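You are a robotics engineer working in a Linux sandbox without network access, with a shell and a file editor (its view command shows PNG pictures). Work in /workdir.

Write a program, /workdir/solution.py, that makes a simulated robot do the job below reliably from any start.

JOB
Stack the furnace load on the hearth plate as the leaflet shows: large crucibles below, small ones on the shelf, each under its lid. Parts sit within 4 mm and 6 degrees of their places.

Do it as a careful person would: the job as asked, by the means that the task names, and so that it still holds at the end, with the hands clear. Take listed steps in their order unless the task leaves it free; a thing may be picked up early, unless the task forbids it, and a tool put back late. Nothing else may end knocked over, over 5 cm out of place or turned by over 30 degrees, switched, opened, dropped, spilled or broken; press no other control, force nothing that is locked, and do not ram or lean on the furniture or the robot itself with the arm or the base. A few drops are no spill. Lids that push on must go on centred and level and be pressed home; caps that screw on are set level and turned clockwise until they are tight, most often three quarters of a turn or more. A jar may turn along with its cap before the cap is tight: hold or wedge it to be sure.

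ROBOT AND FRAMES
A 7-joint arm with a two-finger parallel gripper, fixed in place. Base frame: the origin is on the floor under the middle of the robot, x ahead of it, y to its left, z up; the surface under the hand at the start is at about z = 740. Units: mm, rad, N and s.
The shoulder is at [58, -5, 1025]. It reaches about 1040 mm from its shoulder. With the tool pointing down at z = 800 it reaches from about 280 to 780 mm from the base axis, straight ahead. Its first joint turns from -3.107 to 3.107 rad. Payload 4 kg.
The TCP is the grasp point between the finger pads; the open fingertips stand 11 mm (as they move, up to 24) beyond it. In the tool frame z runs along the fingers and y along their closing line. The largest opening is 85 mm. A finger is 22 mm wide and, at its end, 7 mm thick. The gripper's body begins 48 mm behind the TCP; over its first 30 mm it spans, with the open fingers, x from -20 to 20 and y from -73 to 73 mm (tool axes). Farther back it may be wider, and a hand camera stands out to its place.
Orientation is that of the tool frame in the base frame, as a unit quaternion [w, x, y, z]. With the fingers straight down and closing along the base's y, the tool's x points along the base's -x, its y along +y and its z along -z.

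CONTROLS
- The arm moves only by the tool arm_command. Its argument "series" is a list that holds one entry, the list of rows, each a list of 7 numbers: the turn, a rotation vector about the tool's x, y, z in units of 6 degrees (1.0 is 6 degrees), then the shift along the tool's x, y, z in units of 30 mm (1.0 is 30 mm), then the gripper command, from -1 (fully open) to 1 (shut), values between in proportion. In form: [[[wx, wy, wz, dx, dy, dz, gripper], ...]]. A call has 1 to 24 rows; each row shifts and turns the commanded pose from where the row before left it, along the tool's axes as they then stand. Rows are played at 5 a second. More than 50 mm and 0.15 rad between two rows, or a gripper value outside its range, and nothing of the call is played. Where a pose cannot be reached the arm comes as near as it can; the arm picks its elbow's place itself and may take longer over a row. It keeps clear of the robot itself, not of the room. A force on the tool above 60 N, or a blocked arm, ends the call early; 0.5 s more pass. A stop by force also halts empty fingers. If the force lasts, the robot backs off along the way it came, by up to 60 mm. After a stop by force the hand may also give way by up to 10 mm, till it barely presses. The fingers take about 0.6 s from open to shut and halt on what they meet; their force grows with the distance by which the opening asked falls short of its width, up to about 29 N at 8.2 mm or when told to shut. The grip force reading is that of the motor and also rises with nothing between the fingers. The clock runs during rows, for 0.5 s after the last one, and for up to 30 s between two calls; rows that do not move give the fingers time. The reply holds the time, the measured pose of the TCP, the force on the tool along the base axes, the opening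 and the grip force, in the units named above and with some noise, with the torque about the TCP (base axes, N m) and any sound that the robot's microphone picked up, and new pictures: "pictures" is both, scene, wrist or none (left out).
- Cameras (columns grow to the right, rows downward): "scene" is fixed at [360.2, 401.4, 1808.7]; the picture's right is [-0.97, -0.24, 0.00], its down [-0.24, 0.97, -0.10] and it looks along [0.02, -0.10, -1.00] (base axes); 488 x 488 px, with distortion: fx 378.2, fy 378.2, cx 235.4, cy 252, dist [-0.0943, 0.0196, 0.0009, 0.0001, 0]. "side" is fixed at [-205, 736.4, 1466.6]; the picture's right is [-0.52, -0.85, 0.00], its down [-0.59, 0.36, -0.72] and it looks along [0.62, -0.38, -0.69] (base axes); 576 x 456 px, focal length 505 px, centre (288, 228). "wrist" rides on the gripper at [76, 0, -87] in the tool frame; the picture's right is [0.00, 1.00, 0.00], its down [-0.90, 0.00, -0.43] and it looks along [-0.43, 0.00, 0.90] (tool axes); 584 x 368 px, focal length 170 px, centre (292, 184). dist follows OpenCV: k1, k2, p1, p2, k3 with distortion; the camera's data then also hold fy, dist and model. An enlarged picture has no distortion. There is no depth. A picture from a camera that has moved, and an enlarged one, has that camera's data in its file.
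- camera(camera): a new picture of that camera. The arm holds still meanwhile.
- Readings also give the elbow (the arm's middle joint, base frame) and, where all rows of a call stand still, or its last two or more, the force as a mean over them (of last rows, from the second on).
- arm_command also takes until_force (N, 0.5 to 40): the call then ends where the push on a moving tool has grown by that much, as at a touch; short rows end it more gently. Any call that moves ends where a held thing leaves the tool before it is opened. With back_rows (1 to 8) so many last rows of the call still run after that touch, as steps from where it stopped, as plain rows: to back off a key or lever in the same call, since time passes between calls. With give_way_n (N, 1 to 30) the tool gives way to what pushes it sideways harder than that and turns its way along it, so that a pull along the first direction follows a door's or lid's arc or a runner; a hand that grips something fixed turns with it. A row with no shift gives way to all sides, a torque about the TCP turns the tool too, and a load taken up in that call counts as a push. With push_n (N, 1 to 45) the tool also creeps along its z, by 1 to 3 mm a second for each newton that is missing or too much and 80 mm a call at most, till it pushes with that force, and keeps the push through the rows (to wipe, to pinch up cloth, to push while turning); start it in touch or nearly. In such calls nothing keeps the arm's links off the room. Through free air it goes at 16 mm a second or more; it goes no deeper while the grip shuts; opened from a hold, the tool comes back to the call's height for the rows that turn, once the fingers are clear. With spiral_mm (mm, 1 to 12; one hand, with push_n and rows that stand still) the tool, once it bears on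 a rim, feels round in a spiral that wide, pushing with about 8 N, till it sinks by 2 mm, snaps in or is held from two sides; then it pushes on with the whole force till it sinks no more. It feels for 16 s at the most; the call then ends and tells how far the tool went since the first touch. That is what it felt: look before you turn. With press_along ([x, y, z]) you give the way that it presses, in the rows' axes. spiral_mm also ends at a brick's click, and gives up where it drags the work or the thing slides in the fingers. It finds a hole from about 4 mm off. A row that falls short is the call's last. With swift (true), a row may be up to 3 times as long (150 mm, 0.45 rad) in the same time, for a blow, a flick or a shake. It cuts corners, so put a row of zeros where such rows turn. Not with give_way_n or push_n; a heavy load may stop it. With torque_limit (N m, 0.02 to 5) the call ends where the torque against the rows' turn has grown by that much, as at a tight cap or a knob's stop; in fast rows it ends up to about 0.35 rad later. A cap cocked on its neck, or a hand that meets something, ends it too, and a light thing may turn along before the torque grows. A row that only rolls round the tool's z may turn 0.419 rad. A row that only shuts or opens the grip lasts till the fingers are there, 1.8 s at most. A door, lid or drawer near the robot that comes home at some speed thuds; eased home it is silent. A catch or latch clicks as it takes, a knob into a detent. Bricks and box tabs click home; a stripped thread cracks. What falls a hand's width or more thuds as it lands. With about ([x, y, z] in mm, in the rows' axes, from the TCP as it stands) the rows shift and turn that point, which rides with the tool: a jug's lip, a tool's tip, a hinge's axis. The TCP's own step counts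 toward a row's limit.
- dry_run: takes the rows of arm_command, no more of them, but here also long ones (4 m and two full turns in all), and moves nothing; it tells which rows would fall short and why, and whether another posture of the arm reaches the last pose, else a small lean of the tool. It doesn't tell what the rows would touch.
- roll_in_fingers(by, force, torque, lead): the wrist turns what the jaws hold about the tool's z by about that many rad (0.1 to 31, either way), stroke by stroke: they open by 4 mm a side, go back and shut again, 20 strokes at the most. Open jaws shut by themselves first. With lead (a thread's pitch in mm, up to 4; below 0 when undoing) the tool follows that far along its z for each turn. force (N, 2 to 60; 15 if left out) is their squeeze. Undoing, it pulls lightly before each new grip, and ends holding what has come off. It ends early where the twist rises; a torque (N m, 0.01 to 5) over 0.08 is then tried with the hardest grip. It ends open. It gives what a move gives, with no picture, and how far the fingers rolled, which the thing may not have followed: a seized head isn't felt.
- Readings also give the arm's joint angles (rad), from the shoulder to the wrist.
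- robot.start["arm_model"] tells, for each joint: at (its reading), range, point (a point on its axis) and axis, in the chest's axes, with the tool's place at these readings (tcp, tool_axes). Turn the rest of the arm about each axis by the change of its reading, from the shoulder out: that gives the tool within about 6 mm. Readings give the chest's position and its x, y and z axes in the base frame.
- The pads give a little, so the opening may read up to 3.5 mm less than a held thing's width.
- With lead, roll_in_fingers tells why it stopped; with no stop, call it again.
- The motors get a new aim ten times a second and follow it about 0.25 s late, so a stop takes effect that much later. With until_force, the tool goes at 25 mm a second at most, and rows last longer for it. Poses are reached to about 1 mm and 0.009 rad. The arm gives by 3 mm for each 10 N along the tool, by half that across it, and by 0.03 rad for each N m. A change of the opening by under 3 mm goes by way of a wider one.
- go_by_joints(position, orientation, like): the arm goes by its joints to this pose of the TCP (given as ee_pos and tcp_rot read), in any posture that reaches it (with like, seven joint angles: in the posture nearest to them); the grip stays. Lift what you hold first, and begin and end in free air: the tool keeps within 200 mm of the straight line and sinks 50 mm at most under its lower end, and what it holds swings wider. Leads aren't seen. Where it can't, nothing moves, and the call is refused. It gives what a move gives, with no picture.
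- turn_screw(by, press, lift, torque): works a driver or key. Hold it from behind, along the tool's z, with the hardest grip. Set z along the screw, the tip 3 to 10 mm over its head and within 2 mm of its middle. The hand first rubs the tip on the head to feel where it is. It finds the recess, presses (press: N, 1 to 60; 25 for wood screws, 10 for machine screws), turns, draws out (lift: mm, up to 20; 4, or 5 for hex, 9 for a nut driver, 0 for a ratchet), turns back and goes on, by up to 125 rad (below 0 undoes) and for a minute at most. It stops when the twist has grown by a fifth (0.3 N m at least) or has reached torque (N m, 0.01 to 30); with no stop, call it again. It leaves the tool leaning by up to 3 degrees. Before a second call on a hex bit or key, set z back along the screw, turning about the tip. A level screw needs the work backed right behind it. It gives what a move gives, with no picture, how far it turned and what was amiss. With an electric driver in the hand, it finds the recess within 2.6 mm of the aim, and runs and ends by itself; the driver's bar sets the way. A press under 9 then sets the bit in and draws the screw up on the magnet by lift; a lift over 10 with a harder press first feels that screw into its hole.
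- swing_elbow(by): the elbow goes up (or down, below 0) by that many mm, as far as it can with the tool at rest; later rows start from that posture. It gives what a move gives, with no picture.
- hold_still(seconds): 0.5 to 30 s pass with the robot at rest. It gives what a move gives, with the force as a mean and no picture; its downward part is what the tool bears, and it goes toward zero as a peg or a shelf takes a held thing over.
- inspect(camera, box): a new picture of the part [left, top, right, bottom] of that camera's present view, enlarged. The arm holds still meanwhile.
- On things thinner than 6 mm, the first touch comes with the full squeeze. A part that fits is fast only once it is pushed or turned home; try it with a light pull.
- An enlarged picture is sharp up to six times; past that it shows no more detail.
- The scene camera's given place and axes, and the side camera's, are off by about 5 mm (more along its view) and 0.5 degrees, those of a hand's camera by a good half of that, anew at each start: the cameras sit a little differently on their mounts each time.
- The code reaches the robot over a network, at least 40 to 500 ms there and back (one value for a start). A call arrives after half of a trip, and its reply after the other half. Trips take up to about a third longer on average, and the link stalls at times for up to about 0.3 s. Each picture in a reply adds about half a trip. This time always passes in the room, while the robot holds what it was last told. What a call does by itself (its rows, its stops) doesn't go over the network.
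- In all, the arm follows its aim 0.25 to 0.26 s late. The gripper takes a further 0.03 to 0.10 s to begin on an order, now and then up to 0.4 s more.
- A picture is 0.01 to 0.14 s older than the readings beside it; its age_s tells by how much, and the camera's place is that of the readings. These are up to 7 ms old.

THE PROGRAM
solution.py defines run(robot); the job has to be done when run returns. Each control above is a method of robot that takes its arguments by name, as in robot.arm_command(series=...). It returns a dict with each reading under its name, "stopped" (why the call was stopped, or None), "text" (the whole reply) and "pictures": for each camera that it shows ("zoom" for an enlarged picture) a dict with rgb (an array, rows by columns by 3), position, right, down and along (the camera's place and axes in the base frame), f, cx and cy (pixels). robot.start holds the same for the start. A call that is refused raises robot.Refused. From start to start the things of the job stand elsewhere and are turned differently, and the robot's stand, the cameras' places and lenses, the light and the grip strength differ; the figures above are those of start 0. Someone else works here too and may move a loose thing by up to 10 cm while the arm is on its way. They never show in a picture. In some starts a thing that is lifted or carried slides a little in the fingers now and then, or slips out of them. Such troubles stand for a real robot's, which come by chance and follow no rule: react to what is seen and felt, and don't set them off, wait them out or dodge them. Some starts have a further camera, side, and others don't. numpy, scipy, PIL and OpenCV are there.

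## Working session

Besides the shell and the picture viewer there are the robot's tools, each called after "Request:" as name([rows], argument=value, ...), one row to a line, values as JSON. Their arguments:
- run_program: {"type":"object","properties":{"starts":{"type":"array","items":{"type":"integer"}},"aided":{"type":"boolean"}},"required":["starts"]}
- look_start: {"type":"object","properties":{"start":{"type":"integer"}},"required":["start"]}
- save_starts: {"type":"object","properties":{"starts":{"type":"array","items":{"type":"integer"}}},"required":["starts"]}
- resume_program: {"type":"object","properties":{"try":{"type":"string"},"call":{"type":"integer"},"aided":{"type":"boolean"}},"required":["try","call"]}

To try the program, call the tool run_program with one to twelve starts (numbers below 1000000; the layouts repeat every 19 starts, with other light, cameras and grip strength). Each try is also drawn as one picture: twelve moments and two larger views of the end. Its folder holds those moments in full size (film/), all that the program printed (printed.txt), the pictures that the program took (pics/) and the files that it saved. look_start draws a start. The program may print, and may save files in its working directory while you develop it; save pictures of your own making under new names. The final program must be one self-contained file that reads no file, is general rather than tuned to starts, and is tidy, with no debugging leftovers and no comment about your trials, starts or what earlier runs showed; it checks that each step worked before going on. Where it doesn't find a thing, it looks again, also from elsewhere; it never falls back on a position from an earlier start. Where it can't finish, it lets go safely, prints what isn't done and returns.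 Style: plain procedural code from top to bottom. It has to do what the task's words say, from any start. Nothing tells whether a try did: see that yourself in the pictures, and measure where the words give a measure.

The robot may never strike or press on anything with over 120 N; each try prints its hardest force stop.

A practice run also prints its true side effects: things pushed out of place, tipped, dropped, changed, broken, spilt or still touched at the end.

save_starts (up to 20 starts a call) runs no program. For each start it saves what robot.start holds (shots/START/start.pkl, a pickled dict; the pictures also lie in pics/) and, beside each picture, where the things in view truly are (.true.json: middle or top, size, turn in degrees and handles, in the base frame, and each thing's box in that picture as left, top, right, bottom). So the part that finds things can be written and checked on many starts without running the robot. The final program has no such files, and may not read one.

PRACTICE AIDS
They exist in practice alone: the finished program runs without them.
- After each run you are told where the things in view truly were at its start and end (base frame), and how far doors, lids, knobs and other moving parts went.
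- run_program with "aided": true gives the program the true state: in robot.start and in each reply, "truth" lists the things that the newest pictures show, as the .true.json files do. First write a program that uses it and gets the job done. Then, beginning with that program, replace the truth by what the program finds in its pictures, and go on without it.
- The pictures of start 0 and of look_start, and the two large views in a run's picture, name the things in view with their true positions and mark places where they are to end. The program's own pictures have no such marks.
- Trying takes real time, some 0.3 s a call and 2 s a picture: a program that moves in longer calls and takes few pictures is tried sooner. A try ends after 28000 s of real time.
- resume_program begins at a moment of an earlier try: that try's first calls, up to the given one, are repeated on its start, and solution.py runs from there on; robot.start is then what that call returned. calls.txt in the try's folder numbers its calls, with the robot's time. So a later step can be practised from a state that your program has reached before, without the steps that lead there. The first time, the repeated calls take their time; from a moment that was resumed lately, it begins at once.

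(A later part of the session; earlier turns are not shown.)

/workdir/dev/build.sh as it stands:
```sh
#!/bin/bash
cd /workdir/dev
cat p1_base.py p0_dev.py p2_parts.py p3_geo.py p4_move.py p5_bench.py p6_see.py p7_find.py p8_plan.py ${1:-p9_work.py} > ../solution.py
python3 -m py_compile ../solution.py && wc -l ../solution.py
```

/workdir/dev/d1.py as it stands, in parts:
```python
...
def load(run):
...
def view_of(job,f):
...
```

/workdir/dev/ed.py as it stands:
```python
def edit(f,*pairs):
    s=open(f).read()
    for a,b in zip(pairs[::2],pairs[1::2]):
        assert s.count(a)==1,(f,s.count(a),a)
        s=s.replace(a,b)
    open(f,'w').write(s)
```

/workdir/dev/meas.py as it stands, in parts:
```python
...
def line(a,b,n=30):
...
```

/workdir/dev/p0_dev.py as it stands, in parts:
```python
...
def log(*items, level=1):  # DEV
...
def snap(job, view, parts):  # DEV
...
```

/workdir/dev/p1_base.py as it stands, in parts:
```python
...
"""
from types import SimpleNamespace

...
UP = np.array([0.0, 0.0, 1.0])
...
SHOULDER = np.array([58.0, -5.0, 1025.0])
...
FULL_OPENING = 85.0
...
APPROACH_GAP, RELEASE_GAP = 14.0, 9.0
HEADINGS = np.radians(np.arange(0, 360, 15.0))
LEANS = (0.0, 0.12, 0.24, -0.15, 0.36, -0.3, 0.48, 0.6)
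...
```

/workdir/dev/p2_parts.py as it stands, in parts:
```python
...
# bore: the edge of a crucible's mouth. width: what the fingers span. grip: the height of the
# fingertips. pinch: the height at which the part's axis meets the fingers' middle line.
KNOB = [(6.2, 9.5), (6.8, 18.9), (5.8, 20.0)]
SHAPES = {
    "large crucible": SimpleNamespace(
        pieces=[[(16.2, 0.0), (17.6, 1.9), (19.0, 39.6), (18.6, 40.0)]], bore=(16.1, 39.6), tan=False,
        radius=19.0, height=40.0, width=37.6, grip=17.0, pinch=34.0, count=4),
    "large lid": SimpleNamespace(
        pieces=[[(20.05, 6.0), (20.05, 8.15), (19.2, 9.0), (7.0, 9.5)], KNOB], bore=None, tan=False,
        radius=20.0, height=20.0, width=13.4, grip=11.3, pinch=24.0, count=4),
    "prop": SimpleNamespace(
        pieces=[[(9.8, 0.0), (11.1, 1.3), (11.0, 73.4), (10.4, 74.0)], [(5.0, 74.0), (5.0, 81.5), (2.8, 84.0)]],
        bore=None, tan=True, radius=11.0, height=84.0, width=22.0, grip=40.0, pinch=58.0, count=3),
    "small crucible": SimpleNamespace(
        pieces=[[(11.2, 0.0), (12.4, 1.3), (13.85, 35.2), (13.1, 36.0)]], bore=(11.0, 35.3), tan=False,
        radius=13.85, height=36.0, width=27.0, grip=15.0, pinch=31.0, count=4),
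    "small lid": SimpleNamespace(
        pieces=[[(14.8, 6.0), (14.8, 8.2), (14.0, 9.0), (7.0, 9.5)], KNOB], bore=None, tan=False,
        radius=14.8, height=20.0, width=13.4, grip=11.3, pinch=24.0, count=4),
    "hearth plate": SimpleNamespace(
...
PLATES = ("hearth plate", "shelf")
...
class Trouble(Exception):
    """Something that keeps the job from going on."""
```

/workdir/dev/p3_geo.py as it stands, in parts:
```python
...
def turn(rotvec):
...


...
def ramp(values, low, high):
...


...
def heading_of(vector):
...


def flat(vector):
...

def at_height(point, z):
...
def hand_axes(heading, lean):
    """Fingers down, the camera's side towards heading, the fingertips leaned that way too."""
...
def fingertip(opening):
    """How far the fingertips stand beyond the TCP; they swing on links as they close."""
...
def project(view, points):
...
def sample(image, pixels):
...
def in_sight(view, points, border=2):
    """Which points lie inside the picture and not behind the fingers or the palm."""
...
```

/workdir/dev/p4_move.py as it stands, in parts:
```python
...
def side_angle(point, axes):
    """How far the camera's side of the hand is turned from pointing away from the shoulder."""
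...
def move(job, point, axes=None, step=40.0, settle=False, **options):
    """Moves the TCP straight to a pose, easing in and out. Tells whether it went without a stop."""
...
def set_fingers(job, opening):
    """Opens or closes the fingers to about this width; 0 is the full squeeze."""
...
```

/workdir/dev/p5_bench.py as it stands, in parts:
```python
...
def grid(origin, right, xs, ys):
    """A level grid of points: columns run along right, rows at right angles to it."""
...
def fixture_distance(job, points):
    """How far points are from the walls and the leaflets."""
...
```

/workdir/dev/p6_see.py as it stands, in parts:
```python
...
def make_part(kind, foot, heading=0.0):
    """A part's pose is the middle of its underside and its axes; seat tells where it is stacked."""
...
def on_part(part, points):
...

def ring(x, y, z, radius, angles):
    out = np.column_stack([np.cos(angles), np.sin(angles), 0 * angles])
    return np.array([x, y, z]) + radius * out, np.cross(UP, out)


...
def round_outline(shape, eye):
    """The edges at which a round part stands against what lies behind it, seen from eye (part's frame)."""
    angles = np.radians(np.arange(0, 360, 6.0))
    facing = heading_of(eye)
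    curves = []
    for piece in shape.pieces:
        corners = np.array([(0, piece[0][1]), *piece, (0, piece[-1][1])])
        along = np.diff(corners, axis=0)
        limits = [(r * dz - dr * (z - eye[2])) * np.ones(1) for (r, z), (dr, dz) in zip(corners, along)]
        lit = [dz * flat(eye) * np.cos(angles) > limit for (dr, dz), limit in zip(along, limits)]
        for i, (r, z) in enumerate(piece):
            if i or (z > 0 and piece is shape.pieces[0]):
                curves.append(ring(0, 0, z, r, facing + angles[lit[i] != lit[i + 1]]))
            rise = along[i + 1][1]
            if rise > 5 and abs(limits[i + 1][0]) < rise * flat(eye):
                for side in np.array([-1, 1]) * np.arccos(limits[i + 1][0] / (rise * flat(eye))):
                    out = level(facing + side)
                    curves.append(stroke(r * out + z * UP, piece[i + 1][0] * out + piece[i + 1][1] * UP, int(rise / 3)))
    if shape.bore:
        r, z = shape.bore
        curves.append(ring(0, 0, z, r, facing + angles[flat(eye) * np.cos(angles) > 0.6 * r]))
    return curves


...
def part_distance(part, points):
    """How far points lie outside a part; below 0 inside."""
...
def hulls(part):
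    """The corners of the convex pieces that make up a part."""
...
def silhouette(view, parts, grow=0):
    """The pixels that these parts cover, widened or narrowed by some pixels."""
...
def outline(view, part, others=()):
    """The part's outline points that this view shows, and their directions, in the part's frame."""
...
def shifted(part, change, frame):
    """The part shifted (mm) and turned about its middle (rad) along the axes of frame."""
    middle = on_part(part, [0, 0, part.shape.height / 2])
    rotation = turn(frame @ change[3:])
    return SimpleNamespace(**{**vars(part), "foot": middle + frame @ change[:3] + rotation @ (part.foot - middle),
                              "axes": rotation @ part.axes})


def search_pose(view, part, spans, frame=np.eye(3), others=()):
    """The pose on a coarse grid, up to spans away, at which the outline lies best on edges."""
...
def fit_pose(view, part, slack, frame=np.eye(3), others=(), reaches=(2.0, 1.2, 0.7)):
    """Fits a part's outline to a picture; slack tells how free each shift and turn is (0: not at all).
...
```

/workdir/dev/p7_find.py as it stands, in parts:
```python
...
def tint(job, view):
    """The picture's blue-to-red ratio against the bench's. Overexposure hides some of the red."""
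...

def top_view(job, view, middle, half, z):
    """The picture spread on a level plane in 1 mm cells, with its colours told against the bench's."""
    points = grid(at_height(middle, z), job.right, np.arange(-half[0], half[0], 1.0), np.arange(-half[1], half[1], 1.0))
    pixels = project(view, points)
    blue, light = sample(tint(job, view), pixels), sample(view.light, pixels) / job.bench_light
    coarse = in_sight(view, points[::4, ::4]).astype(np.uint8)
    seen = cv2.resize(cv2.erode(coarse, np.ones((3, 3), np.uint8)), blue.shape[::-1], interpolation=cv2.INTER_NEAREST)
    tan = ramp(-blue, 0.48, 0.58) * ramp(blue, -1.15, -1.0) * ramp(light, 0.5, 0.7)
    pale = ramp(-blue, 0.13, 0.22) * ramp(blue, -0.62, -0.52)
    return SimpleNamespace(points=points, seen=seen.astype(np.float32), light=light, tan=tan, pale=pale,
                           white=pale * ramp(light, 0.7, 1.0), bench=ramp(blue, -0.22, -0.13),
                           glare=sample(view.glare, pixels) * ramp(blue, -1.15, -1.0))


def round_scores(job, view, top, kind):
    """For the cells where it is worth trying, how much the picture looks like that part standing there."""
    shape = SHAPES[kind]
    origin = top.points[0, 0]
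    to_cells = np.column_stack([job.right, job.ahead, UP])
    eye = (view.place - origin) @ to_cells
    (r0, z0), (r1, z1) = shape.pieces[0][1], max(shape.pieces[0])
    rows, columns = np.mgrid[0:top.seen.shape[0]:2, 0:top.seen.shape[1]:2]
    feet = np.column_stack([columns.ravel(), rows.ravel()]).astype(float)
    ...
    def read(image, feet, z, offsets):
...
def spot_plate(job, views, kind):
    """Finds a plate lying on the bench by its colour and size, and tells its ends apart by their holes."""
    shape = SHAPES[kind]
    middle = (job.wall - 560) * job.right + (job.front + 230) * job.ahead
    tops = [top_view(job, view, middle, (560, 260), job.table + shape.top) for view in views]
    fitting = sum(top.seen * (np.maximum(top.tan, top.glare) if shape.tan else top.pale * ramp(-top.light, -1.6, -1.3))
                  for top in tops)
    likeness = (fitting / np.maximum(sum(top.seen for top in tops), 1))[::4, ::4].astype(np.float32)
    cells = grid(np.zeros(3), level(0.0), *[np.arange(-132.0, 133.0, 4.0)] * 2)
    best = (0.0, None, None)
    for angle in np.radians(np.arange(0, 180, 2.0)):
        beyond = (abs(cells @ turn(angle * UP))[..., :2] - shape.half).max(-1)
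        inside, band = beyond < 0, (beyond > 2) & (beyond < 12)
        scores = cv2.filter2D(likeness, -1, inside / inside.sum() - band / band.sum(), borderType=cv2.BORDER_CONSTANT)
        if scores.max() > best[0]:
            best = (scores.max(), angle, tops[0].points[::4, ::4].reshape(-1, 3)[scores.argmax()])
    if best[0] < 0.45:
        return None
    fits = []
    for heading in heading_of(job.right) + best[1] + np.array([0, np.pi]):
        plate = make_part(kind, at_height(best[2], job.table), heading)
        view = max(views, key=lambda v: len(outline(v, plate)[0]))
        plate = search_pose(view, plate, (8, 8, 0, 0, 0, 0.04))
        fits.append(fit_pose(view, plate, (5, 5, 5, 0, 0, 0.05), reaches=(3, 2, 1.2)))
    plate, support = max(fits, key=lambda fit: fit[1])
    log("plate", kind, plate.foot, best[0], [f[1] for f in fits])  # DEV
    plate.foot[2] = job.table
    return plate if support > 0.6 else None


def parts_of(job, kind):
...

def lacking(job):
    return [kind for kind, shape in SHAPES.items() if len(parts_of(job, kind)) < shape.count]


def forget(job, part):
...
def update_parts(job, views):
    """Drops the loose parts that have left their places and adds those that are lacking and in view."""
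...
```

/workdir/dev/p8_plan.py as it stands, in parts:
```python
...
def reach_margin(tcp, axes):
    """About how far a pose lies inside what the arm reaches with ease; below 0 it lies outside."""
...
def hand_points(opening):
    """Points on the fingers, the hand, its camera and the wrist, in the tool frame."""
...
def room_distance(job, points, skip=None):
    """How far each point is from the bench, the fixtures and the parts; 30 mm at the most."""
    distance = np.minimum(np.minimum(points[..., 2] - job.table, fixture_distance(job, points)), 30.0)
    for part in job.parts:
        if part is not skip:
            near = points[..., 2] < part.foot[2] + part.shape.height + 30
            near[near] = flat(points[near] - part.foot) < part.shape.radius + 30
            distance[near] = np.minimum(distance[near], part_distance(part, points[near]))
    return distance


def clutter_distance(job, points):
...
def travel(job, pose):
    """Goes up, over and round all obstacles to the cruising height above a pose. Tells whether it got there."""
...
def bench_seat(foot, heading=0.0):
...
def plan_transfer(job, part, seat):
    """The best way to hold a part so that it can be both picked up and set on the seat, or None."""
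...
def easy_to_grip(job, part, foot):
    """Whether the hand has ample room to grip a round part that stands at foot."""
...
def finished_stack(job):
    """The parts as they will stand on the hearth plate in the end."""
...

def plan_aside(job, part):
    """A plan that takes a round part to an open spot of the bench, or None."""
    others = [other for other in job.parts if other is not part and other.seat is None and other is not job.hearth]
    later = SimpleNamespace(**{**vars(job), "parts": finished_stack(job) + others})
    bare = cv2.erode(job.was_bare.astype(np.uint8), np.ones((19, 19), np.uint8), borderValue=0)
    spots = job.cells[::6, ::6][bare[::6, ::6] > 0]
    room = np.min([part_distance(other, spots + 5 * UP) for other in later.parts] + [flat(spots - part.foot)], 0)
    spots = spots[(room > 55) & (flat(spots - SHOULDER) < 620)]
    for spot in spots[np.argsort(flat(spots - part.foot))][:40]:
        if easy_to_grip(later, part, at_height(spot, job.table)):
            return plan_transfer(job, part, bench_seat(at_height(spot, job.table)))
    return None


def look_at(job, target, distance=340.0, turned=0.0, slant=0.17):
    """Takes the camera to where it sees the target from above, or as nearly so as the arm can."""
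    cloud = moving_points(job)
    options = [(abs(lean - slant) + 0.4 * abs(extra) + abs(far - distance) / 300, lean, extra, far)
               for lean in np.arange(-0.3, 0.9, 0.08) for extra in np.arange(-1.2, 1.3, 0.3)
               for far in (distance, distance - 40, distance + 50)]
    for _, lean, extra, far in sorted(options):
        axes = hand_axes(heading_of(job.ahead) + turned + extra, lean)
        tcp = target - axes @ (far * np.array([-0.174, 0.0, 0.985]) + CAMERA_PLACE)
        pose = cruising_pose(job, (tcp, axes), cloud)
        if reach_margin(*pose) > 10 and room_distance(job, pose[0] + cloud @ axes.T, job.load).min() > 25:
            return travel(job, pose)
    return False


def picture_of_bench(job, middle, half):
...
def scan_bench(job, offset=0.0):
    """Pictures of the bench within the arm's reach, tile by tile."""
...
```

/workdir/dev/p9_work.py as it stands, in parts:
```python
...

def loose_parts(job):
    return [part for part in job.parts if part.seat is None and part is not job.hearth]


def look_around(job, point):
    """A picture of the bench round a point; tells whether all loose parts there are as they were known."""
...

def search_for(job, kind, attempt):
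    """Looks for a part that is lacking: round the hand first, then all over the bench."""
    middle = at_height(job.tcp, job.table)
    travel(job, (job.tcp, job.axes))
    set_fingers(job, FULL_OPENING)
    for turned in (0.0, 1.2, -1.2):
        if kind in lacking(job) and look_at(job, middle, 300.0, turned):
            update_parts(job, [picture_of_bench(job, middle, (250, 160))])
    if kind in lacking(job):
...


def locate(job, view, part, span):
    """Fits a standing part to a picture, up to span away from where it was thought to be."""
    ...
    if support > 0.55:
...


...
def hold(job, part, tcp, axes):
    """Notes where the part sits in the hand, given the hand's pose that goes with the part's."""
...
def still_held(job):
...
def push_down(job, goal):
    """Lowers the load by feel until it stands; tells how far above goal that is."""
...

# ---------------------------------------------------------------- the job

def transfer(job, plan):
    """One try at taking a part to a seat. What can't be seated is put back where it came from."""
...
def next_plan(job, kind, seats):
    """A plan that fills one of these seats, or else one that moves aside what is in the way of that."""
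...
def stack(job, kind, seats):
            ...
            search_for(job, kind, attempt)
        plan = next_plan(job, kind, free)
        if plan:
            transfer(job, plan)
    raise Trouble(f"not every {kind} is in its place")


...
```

```bash
cd /workdir/dev; python3 - <<'EOF'
from ed import edit
edit('p2_parts.py',
'''# fingertips. pinch: the height at which the part's axis meets the fingers' middle line.
''','''# fingertips. pinch: the height at which the part's axis meets the fingers' middle line.
# rests: the tilts, in degrees, at which the part may come to rest after a fall.
''',
'pinch=34.0, count=4','pinch=34.0, count=4, rests=(0, 88, 179)',
'radius=20.0, height=20.0, width=13.4, grip=11.3, pinch=24.0, count=4','radius=20.0, height=20.0, width=13.4, grip=11.3, pinch=24.0, count=4, rests=(0, 141)',
'pinch=58.0, count=3','pinch=58.0, count=3, rests=(0, 90)',
'pinch=31.0, count=4','pinch=31.0, count=4, rests=(0, 87.6, 179)',
'radius=14.8, height=20.0, width=13.4, grip=11.3, pinch=24.0, count=4','radius=14.8, height=20.0, width=13.4, grip=11.3, pinch=24.0, count=4, rests=(0, 127)')
edit('p6_see.py','if i or (z > 0 and piece is shape.pieces[0]):','if i or piece is shape.pieces[0]:',
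'''    if shape.bore:
        r, z''','''    if shape.bore and eye[2] > shape.height + 0.2 * flat(eye):
        r, z''',
'''def ring(x''','''def middle_of(part):
    return on_part(part, [0, 0, part.shape.height / 2])


def tilt_of(part):
    return np.arccos(np.clip(part.axes[2, 2], -1, 1))


def ring(x''',
'''    middle = on_part(part, [0, 0, part.shape.height / 2])
    rotation =''','''    middle = middle_of(part)
    rotation =''',
'''    middle = on_part(part, [0, 0, part.shape.height / 2])
    points =''','''    middle = middle_of(part)
    points =''')
s=open('p7_find.py').read()
a=s.index('def top_view');b=s.index('def round_scores')
s=s[:a]+'''def materials(job, view):
    """For each pixel, its brightness against the bench's and how much it looks like each material."""
    blue, light = tint(job, view), view.light / job.bench_light
    no_brass = ramp(blue, -1.15, -1.0)
    pale = ramp(-blue, 0.13, 0.22) * ramp(blue, -0.62, -0.52)
    return {"light": light, "bench": ramp(blue, -0.22, -0.13), "white": pale * ramp(light, 0.7, 1.0),
            "grey": pale * ramp(-light, -1.6, -1.3), "glare": view.glare * no_brass,
            "tan": ramp(-blue, 0.48, 0.58) * no_brass * ramp(light, 0.5, 0.7)}


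def top_view(job, view, middle, half, z):
    """The picture's materials spread on a level plane in 1 mm cells."""
    points = grid(at_height(middle, z), job.right, np.arange(-half[0], half[0], 1.0), np.arange(-half[1], half[1], 1.0))
    pixels = project(view, points)
    coarse = in_sight(view, points[::4, ::4]).astype(np.uint8)
    seen = cv2.resize(cv2.erode(coarse, np.ones((3, 3), np.uint8)), points.shape[1::-1], interpolation=cv2.INTER_NEAREST)
    return SimpleNamespace(points=points, seen=seen.astype(np.float32),
                           **{name: sample(image, pixels) for name, image in materials(job, view).items()})


'''+s[b:]
open('p7_find.py','w').write(s)
edit('p7_find.py','''top.pale * ramp(-top.light, -1.6, -1.3))
                  for top in tops)''','top.grey) for top in tops)')
edit('p8_plan.py','''            near = points[..., 2] < part.foot[2] + part.shape.height + 30
            near[near] = flat(points[near] - part.foot) < part.shape.radius + 30
''','''            near = points[..., 2] < part.foot[2] + part.shape.height + 30
            near[near] = flat(points[near] - middle_of(part)) < max(part.shape.radius, part.shape.height / 2) + 30
''')
s=open('p8_plan.py').read()
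a=s.index('def plan_aside');b=s.index('def look_at')
s=s[:a]+'''def open_spots(job, part):
    """Spots of bare bench, nearest to the part first, where it will be easy to grip also with the stack finished."""
    others = [other for other in loose_parts(job) if other is not part]
    later = SimpleNamespace(**{**vars(job), "parts": finished_stack(job) + others})
    bare = cv2.erode(job.was_bare.astype(np.uint8), np.ones((19, 19), np.uint8), borderValue=0)
    spots = job.cells[::9, ::9][bare[::9, ::9] > 0] * (1, 1, 0) + job.table * UP
    room = np.min([part_distance(other, spots + 5 * UP) for other in later.parts], 0)
    spots = spots[(room > 50) & (flat(spots - SHOULDER) < 640)]
    return (spot for spot in spots[np.argsort(flat(spots - part.foot))] if easy_to_grip(later, part, spot))


def plan_aside(job, part):
    """A plan that takes a round part to an open spot of the bench, or None."""
    spot = next((spot for spot in open_spots(job, part) if flat(spot - part.foot) > 50), None)
    return None if spot is None else plan_transfer(job, part, bench_seat(spot))


'''+s[b:]
open('p8_plan.py','w').write(s)
edit('p7_find.py','def lacking(job):','''def loose_parts(job):
    return [part for part in job.parts if part.seat is None and part is not job.hearth]


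def lacking(job):''')
edit('p9_work.py','''def loose_parts(job):
    return [part for part in job.parts if part.seat is None and part is not job.hearth]


''','')
s=open('p9_work.py').read()
a=s.index('def search_for');b=s.index('def locate')
s=s[:a]+'''def underside(part):
    return min(corners[:, 2].min() for corners in hulls(part)) if tilt_of(part) > 0.3 else part.foot[2]


def stray_blobs(job, view, shape):
    """Points on the plates or the bench where the view shows something unknown of this shape's colour and size."""
    images = materials(job, view)
    likeness = images["tan"] if shape.tan else images["white"] * ramp(images["light"], 1.1, 1.3)
    known = silhouette(view, [part for part in job.parts if part.shape.tan == shape.tan and part is not job.hearth], 2)
    mask = cv2.morphologyEx(((likeness > 0.5) & (known == 0)).astype(np.uint8), cv2.MORPH_OPEN, np.ones((5, 5), np.uint8))
    _, _, stats, centres = cv2.connectedComponentsWithStats(mask)
    plates = sorted((part for part in job.parts if part.kind in PLATES), key=lambda plate: -plate.foot[2])
    for area, (column, row) in zip(stats[1:, cv2.CC_STAT_AREA], centres[1:] + 0.5):
        ray = view.axes @ [(column - view.cx) / view.f, (row - view.cy) / view.f, 1]
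        for plate in plates + [None]:
            z = plate.foot[2] + plate.shape.top if plate else job.table
            distance = (z + 0.8 * shape.radius - view.place[2]) / ray[2]
            point = at_height(view.place + distance * ray, z)
            if plate is None or part_distance(plate, point - UP) < 0:
                break
        size = area * (distance / view.f) ** 2 / (2 * shape.radius * max(shape.height, 1.5 * shape.radius))
        if 0.25 < size < 1.8 and point @ job.ahead > job.front and fixture_distance(job, point + 10 * UP) > 3:
            yield point


def fit_fallen(job, kind, point):
    """Takes a close look at a point and fits the part there in each way that it may lie. None if it isn't there."""
    shape = SHAPES[kind]
    for turned in (0.0, 1.2):
        if not look_at(job, point + 10 * UP, 190.0, turned, 0.25):
            continue
        view = picture_of_bench(job, point + 10 * UP, (70, 70))
        point = min([*stray_blobs(job, view, shape), point + 25 * job.ahead], key=lambda p: flat(p - point))
        fits = []
        for tilt in np.radians(shape.rests):
            for heading in HEADINGS if 0.1 < tilt < 3 else [0.0]:
                guess = make_part(kind, point)
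                guess.axes = turn(heading * UP) @ turn([0, tilt, 0])
                guess.foot = guess.foot + at_height(point - middle_of(guess), point[2] - underside(guess))
                guess = search_pose(view, guess, (11, 11, 0, 0, 0, 0.13), others=job.parts)
                fits.append(fit_pose(view, guess, (3, 3, 1, 0.03, 0.03, 0.1), others=job.parts))
        fits = [fit for fit in fits if len(outline(view, fit[0], job.parts)[0]) > 45] or [(None, 0.0)]
        part, support = max(fits, key=lambda fit: fit[1])
        log("fallen", kind, point, sorted([(round(float(f[1]), 2), round(np.degrees(tilt_of(f[0]))), round(np.degrees(heading_of(f[0].axes[:, 2])))) for f in fits if f[0]])[::-1][:5])  # DEV
        snap(job, view, [part] if part else [])  # DEV
        if support > 0.65:
            return part
    return None


def search_for(job, kind, attempt):
    """Looks for a part that is lacking, standing or fallen: round the hand first, then all over the bench."""
    middle, tried = at_height(job.tcp, job.table), []
    travel(job, (job.tcp, job.axes))
    set_fingers(job, FULL_OPENING)
    for turned in (0.0, 1.2, -1.2, None):
        if turned is None:
            views = scan_bench(job, 35.0 * (attempt % 3))
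        else:
            views = [picture_of_bench(job, middle, (250, 160))] if look_at(job, middle, 300.0, turned) else []
        update_parts(job, views)
        blobs = [point for view in views if kind not in PLATES for point in stray_blobs(job, view, SHAPES[kind])]
        for point in sorted(blobs, key=lambda point: flat(point - middle))[:8]:
            if kind in lacking(job) and all(flat(point - other) > 20 for other in tried):
                tried.append(point)
                job.parts += filter(None, [fit_fallen(job, kind, point)])
        if kind not in lacking(job):
            return


'''+s[b:]
a=s.index('# ---------------------------------------------------------------- the job')
s=s[:a]+'''# ---------------------------------------------------------------- standing up what has fallen

def waist_of(part):
    piece = part.shape.pieces[0]
    return on_part(part, [0, 0, (piece[0][1] + piece[-1][1]) / 2])


def has_room(job, part, pose):
    """Whether the open hand can come down to this pose round a fallen part."""
    tcp, axes = pose
    if min(reach_margin(tcp, axes), reach_margin(tcp + 110 * UP, axes)) < 0:
        return False
    points = tcp + hand_points(2 * part.shape.radius + APPROACH_GAP) @ axes.T
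    points = points + 2 * UP
    return min(room_distance(job, points, part).min(), clutter_distance(job, points).min()) > 2.5


def waist_grips(job, part, leans):
    """The poses, with these leans towards or away from its top, that grip a fallen part across its waist."""
    waist = waist_of(part)
    for lean, side in leans:
        axes = hand_axes(heading_of(side * part.axes[:, 2]), lean)
        overlap = min((waist[2] - underside(part) - 2 - 11 * abs(np.sin(lean))) / np.cos(lean), 10)
        pose = waist + axes[:, 2] * (overlap - fingertip(2 * part.shape.radius)), axes
        if overlap > (0 if part.shape.height > 30 else 3) and has_room(job, part, pose):
            yield pose, lean, side


def righting_grips(job, part):
    """Grips from which the hand can tip the part upright, or a quarter turn that way, each with the lean it ends at."""
    swing = min(tilt_of(part), np.pi / 2)
    leans = [(swing * (share - (side > 0)), side) for share in (0.62, 0.68, 0.55) for side in (1, -1)]
    return [(pose, lean + side * swing) for pose, lean, side in waist_grips(job, part, leans)]


def ways_to_lay(job, part, grips):
    """For these grips, the hand's poses that set the part on an open spot, and how it then lies."""
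    for spot in islice(open_spots(job, part), 25 * bool(grips)):
        for pick, lean in grips:
            for heading in HEADINGS:
                axes = hand_axes(heading, lean)
                rotation = axes @ pick[1].T
                laid = SimpleNamespace(**{**vars(part), "axes": rotation @ part.axes})
                laid.foot = laid.foot + at_height(spot - waist_of(laid), job.table - underside(laid))
                tcp = laid.foot + rotation @ (pick[0] - part.foot)
                tips = tcp[2] - fingertip(2 * part.shape.radius) * np.cos(lean) - 11 * abs(np.sin(lean))
                place = tcp + max(job.table + 2 - tips, 0) * UP, axes
                if has_room(job, part, place):
                    yield pick, place, laid


def stand_up(job, part):
    """Tips a fallen part upright on an open spot, or first lays it so that the hand can do that."""
    way = next(ways_to_lay(job, part, righting_grips(job, part)), None)
    if way is None:
        leans = [(lean, side) for lean in LEANS[:6] for side in (1, -1)]
        grips = [(pose, lean) for pose, lean, _ in waist_grips(job, part, leans)][:2]
        rest = SimpleNamespace(**{**vars(job), "parts": [other for other in job.parts if other is not part]})
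        way = next((way for way in ways_to_lay(job, part, grips) if righting_grips(rest, way[2])), None)
    if way is None:
        raise Trouble(f"the hand cannot get at a fallen {part.kind}")
    (tcp, axes), place, laid = way
    log("STAND UP", part.kind, part.foot, np.degrees([tilt_of(part), tilt_of(laid)]), "leans", np.arcsin([axes[2, 0], place[1][2, 0]]), "sides", np.array([side_angle(tcp, axes), side_angle(*place)]), "to", laid.foot)  # DEV
    width = 2 * part.shape.radius
    set_fingers(job, width + APPROACH_GAP)
    if travel(job, (tcp, axes)) and move(job, tcp + 45 * UP, axes) and move(job, tcp, axes, until_force=5.0):
        set_fingers(job, 0.0)
        log("width", job.opening, job.tcp - tcp, level=2)  # DEV
        if -6 < job.opening - width < 2.5:
            hold(job, part, job.tcp, job.axes)
            job.load_width = job.opening
            move(job, job.tcp + 14 * UP, step=7.0)
            if travel(job, place) and move(job, place[0] + 12 * UP, place[1]):
                push_down(job, laid.foot)
            elif still_held(job):
                raise Trouble(f"a fallen {part.kind} could not be stood up")
    job.load = None
    set_fingers(job, width + APPROACH_GAP)
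    move(job, job.tcp + (part.shape.height + 10) * UP, step=15.0)
    forget(job, part)


'''+s[a:]
open('p9_work.py','w').write(s)
edit('p9_work.py','''        plan = next_plan(job, kind, free)
        if plan:
            transfer(job, plan)
''','''        fallen = [part for part in parts_of(job, kind) if tilt_of(part) > 0.3]
        if fallen:
            stand_up(job, fallen[0])
        elif plan := next_plan(job, kind, free):
            transfer(job, plan)
''')
edit('p1_base.py','from types import','from itertools import islice\nfrom types import')
EOF
python3 --version; ./build.sh;python3 d1.py 009_start{3,8}
cat > d3.py <<'EOF'
exec(open('d1.py').read().split("if __name__")[0])
job,files=load('009_start3')
for f in (0.,1):
    c=min(parts_of(job,'large crucible'),key=lambda p:flat(p.foot-([227,662,0] if f else [287,618,0])));forget(job,c)
for n in (20,21,22):
    v=view_of(job,files[n-1]);print(n,[p.round() for p in stray_blobs(job,v,SHAPES['large crucible'])])
# planning for random fallen parts
rng=np.random.default_rng(0)
for run in ['009_start3','009_start7','009_start6','009_start10']:
  job,files=load(run);job.reply={};
  for kind in ['large crucible','large lid','prop','small crucible','small lid']:
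    res=[];t=time.time()
    for p in parts_of(job,kind):
        old=p.foot,p.axes
        p.axes=turn(rng.uniform(0,6.28)*UP)@turn([0,np.radians(p.shape.rests[1]),0]);p.foot=p.foot+at_height(old[0]-middle_of(p),job.table-underside(p))
        way=next(ways_to_lay(job,p,righting_grips(job,p)),None);r='direct'
        if way is None:
            leans = [(lean, side) for lean in LEANS[:6] for side in (1, -1)]
            grips = [(pose, lean) for pose, lean, _ in waist_grips(job, p, leans)][:2]
            rest = SimpleNamespace(**{**vars(job), "parts": [other for other in job.parts if other is not p]})
            way = next((way for way in ways_to_lay(job, p, grips) if righting_grips(rest, way[2])), None);r='turn' if way else f'NONE{len(grips)}'
            if way:
                p.foot,p.axes=way[2].foot,way[2].axes
                r+='+ok' if next(ways_to_lay(job,p,righting_grips(job,p)),None) else '+NO'
        res.append(r);p.foot,p.axes=old
    print(run,kind,res,round(time.time()-t,1))
    if kind!='small crucible' and kind!='small lid': job.parts=[p for p in job.parts if p.kind!=kind]
EOF
python3 d3.py
```

```text
Python 3.13.15
1541 ../solution.py
009_start3 8 lack [] lc 1.0 .97 .89 .86 | ll .98 .97 .90 .84 | pp .57 .55 .49 | sc 1.0 .92 .87 .85 | sl .96 .95 .93 .83 ['0.94'] 4.1
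009_start8 10 lack [] lc .98 .95 .88 .82 | ll .98 .96 .93 .92 | pp .57 .55 .51 | sc .99 .98 .89 .81 | sl .96 .95 .86 .85 ['0.94'] 5.0
20 [array([430., 678., 740.]), array([ 67., 836., 740.]), array([178., 651., 740.]), array([ 77., 698., 740.])]
21 [array([ 77., 698., 740.]), array([ 30., 649., 740.]), array([178., 650., 740.])]
22 [array([393., 514., 760.]), array([179., 650., 740.]), array([ 77., 698., 740.])]
009_start3 large crucible ['turn+ok', 'turn+ok', 'turn+ok', 'direct'] 0.2
009_start3 large lid ['direct', 'direct', 'direct', 'turn+ok'] 0.1
009_start3 prop ['turn+ok', 'direct', 'direct'] 0.2
009_start3 small crucible ['direct', 'NONE0', 'direct', 'turn+ok'] 0.1
009_start3 small lid ['direct', 'NONE0', 'turn+ok', 'direct'] 0.3
009_start7 large crucible ['direct', 'turn+ok', 'direct', 'turn+ok'] 0.2
009_start7 large lid ['turn+ok'] 0.1
009_start7 prop ['turn+ok', 'direct', 'turn+ok'] 0.1
009_start7 small crucible ['turn+ok', 'turn+ok', 'turn+ok', 'direct'] 0.3
009_start7 small lid ['direct', 'direct', 'direct', 'turn+ok'] 0.5
009_start6 large crucible ['turn+ok', 'NONE0', 'direct', 'turn+ok'] 0.3
009_start6 large lid ['direct', 'direct', 'turn+ok', 'direct'] 0.1
009_start6 prop ['direct', 'NONE0', 'turn+ok'] 0.3
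009_start6 small crucible ['direct', 'turn+ok', 'turn+ok', 'NONE0'] 0.2
009_start6 small lid ['direct', 'turn+ok', 'turn+ok', 'direct'] 0.4
009_start10 large crucible ['turn+ok', 'direct', 'direct', 'turn+ok'] 0.2
009_start10 large lid ['direct', 'direct', 'direct', 'turn+ok'] 0.4
009_start10 prop ['direct', 'turn+ok', 'direct'] 0.1
009_start10 small crucible ['turn+ok', 'direct', 'turn+ok', 'direct'] 0.4
009_start10 small lid ['turn+ok', 'turn+ok', 'direct', 'turn+ok'] 0.5
```

```bash
cd /workdir/dev; cat > p9_drop_tail.py <<'EOF'


_set_down, _stack = set_down, stack
_left = {"large crucible": 1, "large lid": 2, "prop": 1, "shelf": 0, "small crucible": 1, "small lid": 2}
_rng = np.random.default_rng()
def set_down(job, plan):
    if _left[job.load.kind] > 0 and plan.seat.support.kind != "bench":
        _left[job.load.kind] -= 1
        move(job, job.tcp + _rng.uniform(40, 86) * UP)
        log("TEST DROP", job.load.kind, job.load.foot)
        set_fingers(job, plan.width + 6)
        set_fingers(job, 0.0)
        return False
    return _set_down(job, plan)
def stack(job, kind, seats):
    try:
        _stack(job, kind, seats)
    except Trouble as t:
        print("test:", t); log("TROUBLE", t)
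        if kind in ("prop", "shelf"): raise
EOF
cat p9_work.py p9_drop_tail.py > p9_drop.py; ./build.sh p9_drop.py
```

```text
1561 ../solution.py
```

Request:
run_program(starts=[102,109,116,124])

```text
start 102: the program ran to its end; ended at 720 s after 595 calls; force stops 0; side effects: none; picture: runs/012_start102/film.png
truly, at the start (base frame, mm): hearth plate middle [555.0, 392.0, 750.0], turned -65.0 degrees; furnace shelf middle [425.0, 266.0, 754.0], turned -53.0 degrees; shelf prop middle [458.0, 601.0, 782.0], turned 54.0 degrees; shelf prop middle [417.0, 507.0, 782.0], turned 12.0 degrees; shelf prop middle [723.0, 326.0, 782.0], turned -177.0 degrees; large crucible middle [319.0, 378.0, 760.0], turned -88.0 degrees; large crucible lid middle [359.0, 450.0, 750.0], turned -64.0 degrees; large crucible middle [231.0, 458.0, 760.0], turned 129.0 degrees; large crucible lid middle [221.0, 381.0, 750.0], turned 54.0 degrees; large crucible middle [332.0, 519.0, 760.0], turned -71.0 degrees; large crucible lid middle [133.0, 469.0, 750.0], turned -130.0 degrees; large crucible middle [363.0, 581.0, 760.0], turned 49.0 degrees; large crucible lid middle [493.0, 547.0, 750.0], turned -50.0 degrees; small crucible middle [473.0, 97.0, 758.0], turned -134.0 degrees; small crucible lid middle [558.0, 129.0, 750.0], turned -115.0 degrees; small crucible middle [642.0, 170.0, 758.0], turned -51.0 degrees
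truly, at the end (base frame, mm): hearth plate middle [555.0, 392.0, 750.0], turned -65.0 degrees; furnace shelf middle [555.0, 392.0, 840.0], turned -65.0 degrees; shelf prop middle [590.0, 319.0, 794.0], turned 24.0 degrees; shelf prop middle [560.0, 482.0, 794.0], turned 21.0 degrees; shelf prop middle [483.0, 447.0, 794.0], turned -117.0 degrees; large crucible middle [571.0, 434.0, 772.0], turned -93.0 degrees; large crucible lid middle [542.0, 350.0, 796.0], turned -94.0 degrees; large crucible middle [541.0, 349.0, 772.0], turned 100.0 degrees; large crucible lid middle [513.0, 408.0, 796.0], turned 38.0 degrees; large crucible middle [597.0, 376.0, 772.0], turned -71.0 degrees; large crucible lid middle [571.0, 434.0, 796.0], turned -160.0 degrees; large crucible middle [513.0, 407.0, 772.0], turned 35.0 degrees; large crucible lid middle [597.0, 376.0, 796.0], turned -97.0 degrees; small crucible middle [473.0, 97.0, 758.0], turned -134.0 degrees; small crucible lid middle [642.0, 171.0, 780.0], turned -111.0 degrees; small crucible middle [642.0, 170.0, 758.0], turned -51.0 degrees
test: the hand cannot get at a fallen small crucible
test: a small lid could not be set down
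The furnace load is stacked.

start 109: the program ran to its end; ended at 772 s after 678 calls; force stops 0; side effects: none; picture: runs/012_start109/film.png
truly, at the start (base frame, mm): hearth plate middle [511.0, 380.0, 750.0], turned -45.0 degrees; furnace shelf middle [380.0, 277.0, 754.0], turned -49.0 degrees; shelf prop middle [525.0, 225.0, 782.0], turned 114.0 degrees; shelf prop middle [610.0, 433.0, 782.0], turned 171.0 degrees; shelf prop middle [643.0, 321.0, 782.0], turned 176.0 degrees; large crucible middle [410.0, 477.0, 760.0], turned -160.0 degrees; large crucible lid middle [331.0, 443.0, 750.0], turned 53.0 degrees; large crucible middle [255.0, 460.0, 760.0], turned 171.0 degrees; large crucible lid middle [248.0, 361.0, 750.0], turned 103.0 degrees; large crucible middle [425.0, 680.0, 760.0], turned 116.0 degrees; large crucible lid middle [467.0, 536.0, 750.0], turned -27.0 degrees; large crucible middle [438.0, 600.0, 760.0], turned 42.0 degrees; large crucible lid middle [359.0, 578.0, 750.0], turned -155.0 degrees; small crucible middle [689.0, -18.0, 758.0], turned -113.0 degrees; small crucible lid middle [658.0, 119.0, 750.0], turned 63.0 degrees; small crucible middle [578.0, 208.0, 758.0], turned 61.0 degrees
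truly, at the end (base frame, mm): hearth plate middle [511.0, 380.0, 750.0], turned -45.0 degrees; furnace shelf middle [511.0, 380.0, 840.0], turned -45.0 degrees; shelf prop middle [425.0, 407.0, 794.0], turned 84.0 degrees; shelf prop middle [485.0, 465.0, 794.0], turned -153.0 degrees; shelf prop middle [568.0, 324.0, 794.0], turned 176.0 degrees; large crucible middle [512.0, 425.0, 772.0], turned -176.0 degrees; large crucible lid middle [557.0, 381.0, 796.0], turned 33.0 degrees; large crucible middle [467.0, 380.0, 772.0], turned 155.0 degrees; large crucible lid middle [467.0, 381.0, 796.0], turned 80.0 degrees; large crucible middle [512.0, 336.0, 772.0], turned 147.0 degrees; large crucible lid middle [513.0, 336.0, 796.0], turned -47.0 degrees; large crucible middle [556.0, 380.0, 772.0], turned -19.0 degrees; large crucible lid middle [512.0, 425.0, 796.0], turned -170.0 degrees; small crucible middle [512.0, 336.0, 849.0], turned 172.0 degrees; small crucible lid middle [467.0, 381.0, 871.0], turned 96.0 degrees; small crucible middle [558.0, 380.0, 849.0], turned 89.0 degrees
The furnace load is stacked.

start 116: the program ran to its end; ended at 780 s after 669 calls; force stops 0; side effects: none; picture: runs/012_start116/film.png
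truly, at the start (base frame, mm): hearth plate middle [395.0, 555.0, 750.0], turned -40.0 degrees; furnace shelf middle [282.0, 409.0, 754.0], turned -38.0 degrees; shelf prop middle [340.0, 702.0, 782.0], turned -120.0 degrees; shelf prop middle [503.0, 368.0, 782.0], turned -65.0 degrees; shelf prop middle [470.0, 324.0, 782.0], turned -53.0 degrees; large crucible middle [63.0, 570.0, 760.0], turned 66.0 degrees; large crucible lid middle [174.0, 531.0, 750.0], turned -168.0 degrees; large crucible middle [121.0, 619.0, 760.0], turned -40.0 degrees; large crucible lid middle [-11.0, 615.0, 750.0], turned -23.0 degrees; large crucible middle [234.0, 600.0, 760.0], turned 23.0 degrees; large crucible lid middle [276.0, 651.0, 750.0], turned 33.0 degrees; large crucible middle [276.0, 790.0, 760.0], turned -102.0 degrees; large crucible lid middle [240.0, 727.0, 750.0], turned -8.0 degrees; small crucible middle [636.0, 277.0, 758.0], turned -22.0 degrees; small crucible lid middle [388.0, 316.0, 750.0], turned -47.0 degrees; small crucible middle [518.0, 448.0, 758.0], turned 132.0 degrees
truly, at the end (base frame, mm): hearth plate middle [395.0, 555.0, 750.0], turned -40.0 degrees; furnace shelf middle [395.0, 555.0, 840.0], turned -40.0 degrees; shelf prop middle [361.0, 639.0, 794.0], turned -93.0 degrees; shelf prop middle [457.0, 504.0, 794.0], turned -65.0 degrees; shelf prop middle [306.0, 575.0, 794.0], turned 18.0 degrees; large crucible middle [399.0, 510.0, 772.0], turned 66.0 degrees; large crucible lid middle [441.0, 559.0, 796.0], turned 177.0 degrees; large crucible middle [350.0, 552.0, 772.0], turned -70.0 degrees; large crucible lid middle [392.0, 600.0, 796.0], turned -53.0 degrees; large crucible middle [391.0, 599.0, 772.0], turned -17.0 degrees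; large crucible lid middle [350.0, 553.0, 796.0], turned 28.0 degrees; large crucible middle [440.0, 559.0, 772.0], turned -73.0 degrees; large crucible lid middle [399.0, 510.0, 796.0], turned -23.0 degrees; small crucible middle [399.0, 510.0, 849.0], turned 8.0 degrees; small crucible lid middle [400.0, 510.0, 871.0], turned -43.0 degrees; small crucible middle [392.0, 601.0, 849.0], turned 94.0 degrees
The furnace load is stacked.

start 124: the program ran to its end; ended at 939 s after 730 calls; force stops 0; side effects: none; picture: runs/012_start124/film.png
truly, at the start (base frame, mm): hearth plate middle [420.0, 392.0, 750.0], turned -47.0 degrees; furnace shelf middle [287.0, 296.0, 754.0], turned -41.0 degrees; shelf prop middle [492.0, 471.0, 782.0], turned 169.0 degrees; shelf prop middle [318.0, 495.0, 782.0], turned 48.0 degrees; shelf prop middle [516.0, 173.0, 782.0], turned 67.0 degrees; large crucible middle [126.0, 405.0, 760.0], turned 145.0 degrees; large crucible lid middle [198.0, 445.0, 750.0], turned 46.0 degrees; large crucible middle [24.0, 512.0, 760.0], turned -52.0 degrees; large crucible lid middle [91.0, 461.0, 750.0], turned -148.0 degrees; large crucible middle [163.0, 488.0, 760.0], turned 136.0 degrees; large crucible lid middle [258.0, 475.0, 750.0], turned 107.0 degrees; large crucible middle [358.0, 600.0, 760.0], turned -30.0 degrees; large crucible lid middle [287.0, 568.0, 750.0], turned 75.0 degrees; small crucible middle [681.0, 243.0, 758.0], turned -39.0 degrees; small crucible lid middle [603.0, 214.0, 750.0], turned -130.0 degrees; small crucible middle [529.0, 425.0, 758.0], turned -34.0 degrees
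truly, at the end (base frame, mm): hearth plate middle [420.0, 392.0, 750.0], turned -47.0 degrees; furnace shelf middle [421.0, 392.0, 840.0], turned -47.0 degrees; shelf prop middle [397.0, 480.0, 794.0], turned -145.0 degrees; shelf prop middle [475.0, 334.0, 794.0], turned 34.0 degrees; shelf prop middle [336.0, 422.0, 794.0], turned 53.0 degrees; large crucible middle [376.0, 395.0, 772.0], turned 117.0 degrees; large crucible lid middle [421.0, 438.0, 796.0], turned 12.0 degrees; large crucible middle [419.0, 348.0, 772.0], turned -81.0 degrees; large crucible lid middle [466.0, 390.0, 796.0], turned 167.0 degrees; large crucible middle [421.0, 437.0, 772.0], turned 107.0 degrees; large crucible lid middle [376.0, 395.0, 796.0], turned 94.0 degrees; large crucible middle [466.0, 391.0, 772.0], turned 22.0 degrees; large crucible lid middle [419.0, 348.0, 796.0], turned 44.0 degrees; small crucible middle [418.0, 347.0, 849.0], turned -9.0 degrees; small crucible lid middle [419.0, 347.0, 871.0], turned -100.0 degrees; small crucible middle [422.0, 438.0, 849.0], turned -22.0 degrees
The furnace load is stacked.
```

```bash
cd /workdir/runs; for s in 102 109 116 124; do echo "== $s"; grep -E "TEST|TROUBLE|fallen|STAND|PUT BACK|PICK FAILED|NOT SEATED|NO WAY|SHUT IN|gone|REPLY" 012_start$s/log.txt | cut -c1-210 | head -24; done
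```

```text
== 102
[69s c40 p16] TEST DROP large crucible [319.11 378.07 811.1 ]
[208s c159 p39] TEST DROP large lid [492.43 547.51 835.92]
[210s c160 p39] REPLY ['mean force: [-0.09, 0.17, -0.03]', 'width: 20.3', 'joint angles: [0.63, 1.136, -0.867, 0.757, 0.747, 1.354, 0.126]', "joints allow a turn about the tool's z of: [3.491, -2.967]", 'heard:
[230s c179 p42] TEST DROP large lid [516.35 545.32 817.93]
[232s c180 p42] REPLY ['mean force: [0.0, -0.13, 0.07]', 'width: 19.9', 'joint angles: [0.634, 1.183, -0.846, 0.688, 0.75, 1.354, 0.175]', "joints allow a turn about the tool's z of: [3.491, -2.967]", 'heard: t
[362s c297 p65] TEST DROP prop [416.45 506.21 820.01]
[470s c386 p83] REPLY ['width: 0.0', 'joint angles: [0.384, 0.555, -0.356, 1.735, 0.236, 0.892, -1.766]', "joints allow a turn about the tool's z of: [2.443, -5.585]", 'stopped in row 5: the held thing left the
[521s c428 p91] TEST DROP small crucible [568.47 187.94 796.67]
[534s c439 p93] fallen small crucible [582.73 159.12 738.91] [(1.0, 86, -71), (0.99, 88, -71), (0.99, 88, -71), (0.97, 88, -71), (0.71, 91, 109)]
[534s c439 p93] TROUBLE the hand cannot get at a fallen small crucible
[547s c451 p95] TEST DROP small lid [557.   128.17 797.13]
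[569s c472 p98] TEST DROP small lid [554.55 123.09 830.1 ]
[680s c569 p117] REPLY ['width: 13.3', 'joint angles: [-0.735, 1.325, -1.236, 1.471, 0.442, 0.918, 1.038]', "joints allow a turn about the tool's z of: [5.061, -2.443]", 'the forearm leant on something, up to 5
[682s c571 p118] REPLY ['width: 13.3', 'joint angles: [-0.742, 1.349, -1.255, 1.475, 0.435, 0.916, 1.068]', "joints allow a turn about the tool's z of: [5.236, -2.443]", 'the forearm leant on something, up to 4
[683s c572 p118] REPLY ['width: 13.3', 'joint angles: [-0.747, 1.375, -1.278, 1.473, 0.422, 0.934, 1.101]', "joints allow a turn about the tool's z of: [5.236, -2.443]", 'the forearm leant on something, up to 6
[684s c574 p119] REPLY ['width: 13.3', 'joint angles: [-0.747, 1.391, -1.29, 1.473, 0.419, 0.934, 1.122]', "joints allow a turn about the tool's z of: [5.236, -2.443]", 'the forearm leant on something, up to 41
[685s c575 p119] REPLY ['width: 13.3', 'joint angles: [-0.747, 1.417, -1.312, 1.466, 0.405, 0.956, 1.155]', "joints allow a turn about the tool's z of: [5.236, -2.443]", 'the forearm leant on something, up to 6
[686s c577 p120] REPLY ['width: 13.3', 'joint angles: [-0.75, 1.433, -1.318, 1.47, 0.4, 0.955, 1.171]', "joints allow a turn about the tool's z of: [5.236, -2.269]", 'the forearm leant on something, up to 28 N'
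[687s c578 p120] REPLY ['width: 13.3', 'joint angles: [-0.752, 1.461, -1.333, 1.466, 0.393, 0.97, 1.204]', "joints allow a turn about the tool's z of: [5.236, -2.269]", 'the forearm leant on something, up to 55
[688s c580 p121] REPLY ['width: 13.3', 'joint angles: [-0.752, 1.471, -1.346, 1.463, 0.387, 0.97, 1.218]', "joints allow a turn about the tool's z of: [5.236, -2.269]", 'the forearm leant on something, up to 42
[689s c581 p121] REPLY ['width: 13.3', 'joint angles: [-0.752, 1.51, -1.367, 1.454, 0.37, 1.005, 1.26]', "joints allow a turn about the tool's z of: [5.411, -2.269]", 'the forearm leant on something, up to 95 N
[691s c583 p122] REPLY ['width: 13.3', 'joint angles: [-0.749, 1.525, -1.37, 1.449, 0.363, 1.025, 1.276]', "joints allow a turn about the tool's z of: [5.411, -2.269]", 'the forearm leant on something, up to 44
[692s c584 p122] REPLY ['width: 13.3', 'joint angles: [-0.747, 1.532, -1.374, 1.447, 0.36, 1.028, 1.285]', "joints allow a turn about the tool's z of: [5.411, -2.269]", 'the forearm leant on something, up to 23
[693s c586 p123] REPLY ['width: 13.3', 'joint angles: [-0.747, 1.55, -1.384, 1.442, 0.353, 1.045, 1.306]', "joints allow a turn about the tool's z of: [5.411, -2.269]", 'the forearm leant on something, up to 41
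== 109
[66s c39 p16] TEST DROP large crucible [409.37 479.46 819.13]
[192s c150 p39] PICK FAILED
[209s c168 p43] TEST DROP large lid [399.26 475.92 836.21]
[210s c169 p43] REPLY ['mean force: [0.02, 0.12, -0.09]', 'width: 19.8', 'joint angles: [1.056, 0.798, 0.211, 1.234, -0.171, 1.124, 0.22]', "joints allow a turn about the tool's z of: [3.84, -3.491]", 'heard: t
[229s c188 p46] TEST DROP large lid [332.16 443.28 814.34]
[353s c308 p69] TEST DROP prop [609.58 433.09 834.14]
[494s c434 p92] TEST DROP small crucible [577.15 209.03 802.39]
[630s c550 p115] TEST DROP small lid [710.26 172.67 828.92]
[632s c551 p115] REPLY ['mean force: [0.23, 0.12, -0.26]', 'width: 19.4', 'joint angles: [0.346, 1.051, 0.283, 0.721, -0.248, 1.393, 0.105]', "joints allow a turn about the tool's z of: [3.316, -3.142]", 'heard
[651s c570 p118] TEST DROP small lid [658.75 117.75 805.86]
== 116
[59s c35 p14] TEST DROP large crucible [232.45 598.9  831.41]
[60s c36 p14] REPLY ['mean force: [-0.02, -0.25, -0.16]', 'width: 43.8', 'joint angles: [1.129, 0.831, -0.323, 1.208, 0.286, 1.025, -0.159]', "joints allow a turn about the tool's z of: [3.665, -3.665]", 'heard
[72s c46 p16] fallen large crucible [176.52 605.88 739.65] [(1.0, 88, 171), (1.0, 88, 171), (1.0, 88, 171), (1.0, 88, 171), (0.71, 93, -6)]
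[72s c46 p16] STAND UP large crucible [194.76 602.49 757.2 ] [87.65  0.  ] leans [-0.58  0.95] sides [1.6 1.3] to [206.36 612.24 739.65]
[227s c171 p39] TEST DROP large lid [273.76 649.52 818.32]
[248s c191 p42] TEST DROP large lid [274.05 650.37 813.77]
[370s c306 p65] TEST DROP prop [341.5  700.67 832.71]
[371s c307 p65] REPLY ['mean force: [-0.03, -0.08, -0.48]', 'width: 27.7', 'joint angles: [1.143, 0.948, -0.068, 0.894, 0.021, 0.942, 0.12]', "joints allow a turn about the tool's z of: [3.491, -3.316]", 'heard
[383s c317 p67] fallen prop [348.51 706.39 739.65] [(1.0, 0, -133), (0.29, 92, 22), (0.28, 92, 68), (0.28, 90, 18), (0.26, 92, 69)]
[506s c424 p89] TEST DROP small crucible [516.31 446.75 801.96]
[641s c542 p112] TEST DROP small lid [388.74 315.64 808.52]
[661s c562 p115] TEST DROP small lid [387.7  318.85 832.88]
[662s c563 p115] REPLY ['mean force: [0.04, 0.1, 0.0]', 'width: 19.9', 'joint angles: [0.735, 0.553, -0.051, 1.737, 0.033, 0.853, -0.016]', "joints allow a turn about the tool's z of: [4.014, -4.014]", 'heard: 
== 124
[71s c39 p16] TEST DROP large crucible [356.3  598.61 825.39]
[72s c40 p16] REPLY ['mean force: [-0.12, -0.02, 0.01]', 'width: 43.5', 'joint angles: [1.19, 1.033, 0.26, 0.756, -0.232, 1.374, 0.04]', "joints allow a turn about the tool's z of: [3.316, -3.316]", 'heard: thu
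[84s c50 p18] fallen large crucible [433.54 544.95 740.52] [(1.0, 88, -33), (1.0, 88, -33), (1.0, 88, -33), (1.0, 88, -33), (0.68, 96, 146)]
[84s c50 p18] STAND UP large crucible [416.34 555.27 758.32] [87.81 87.81] leans [0. 0.] sides [-1.55 -1.32] to [185.19 576.28 758.04]
[119s c70 p20] fallen large crucible [209.34 577.61 740.52] [(1.0, 88, -2), (1.0, 88, -2), (1.0, 88, -2), (0.68, 93, 178), (0.67, 93, 178)]
[119s c70 p20] STAND UP large crucible [187.75 577.78 757.93] [87.87  0.  ] leans [-0.58  0.95] sides [-1.34 -1.34] to [205.17 576.28 740.52]
[296s c201 p43] TEST DROP large lid [257.28 474.51 801.95]
[319s c222 p46] TEST DROP large lid [199.02 445.24 796.5 ]
[462s c341 p69] TEST DROP prop [491.44 471.56 805.91]
[474s c352 p71] fallen prop [496.85 477.33 740.52] [(0.93, 0, -118), (0.46, 89, -138), (0.41, 89, 41), (0.36, 89, 37), (0.32, 90, 53)]
[615s c461 p93] TEST DROP small crucible [530.7  423.34 807.63]
[772s c590 p116] TEST DROP small lid [434.81 213.67 797.76]
[795s c611 p119] TEST DROP small lid [383.11 173.64 801.17]
```

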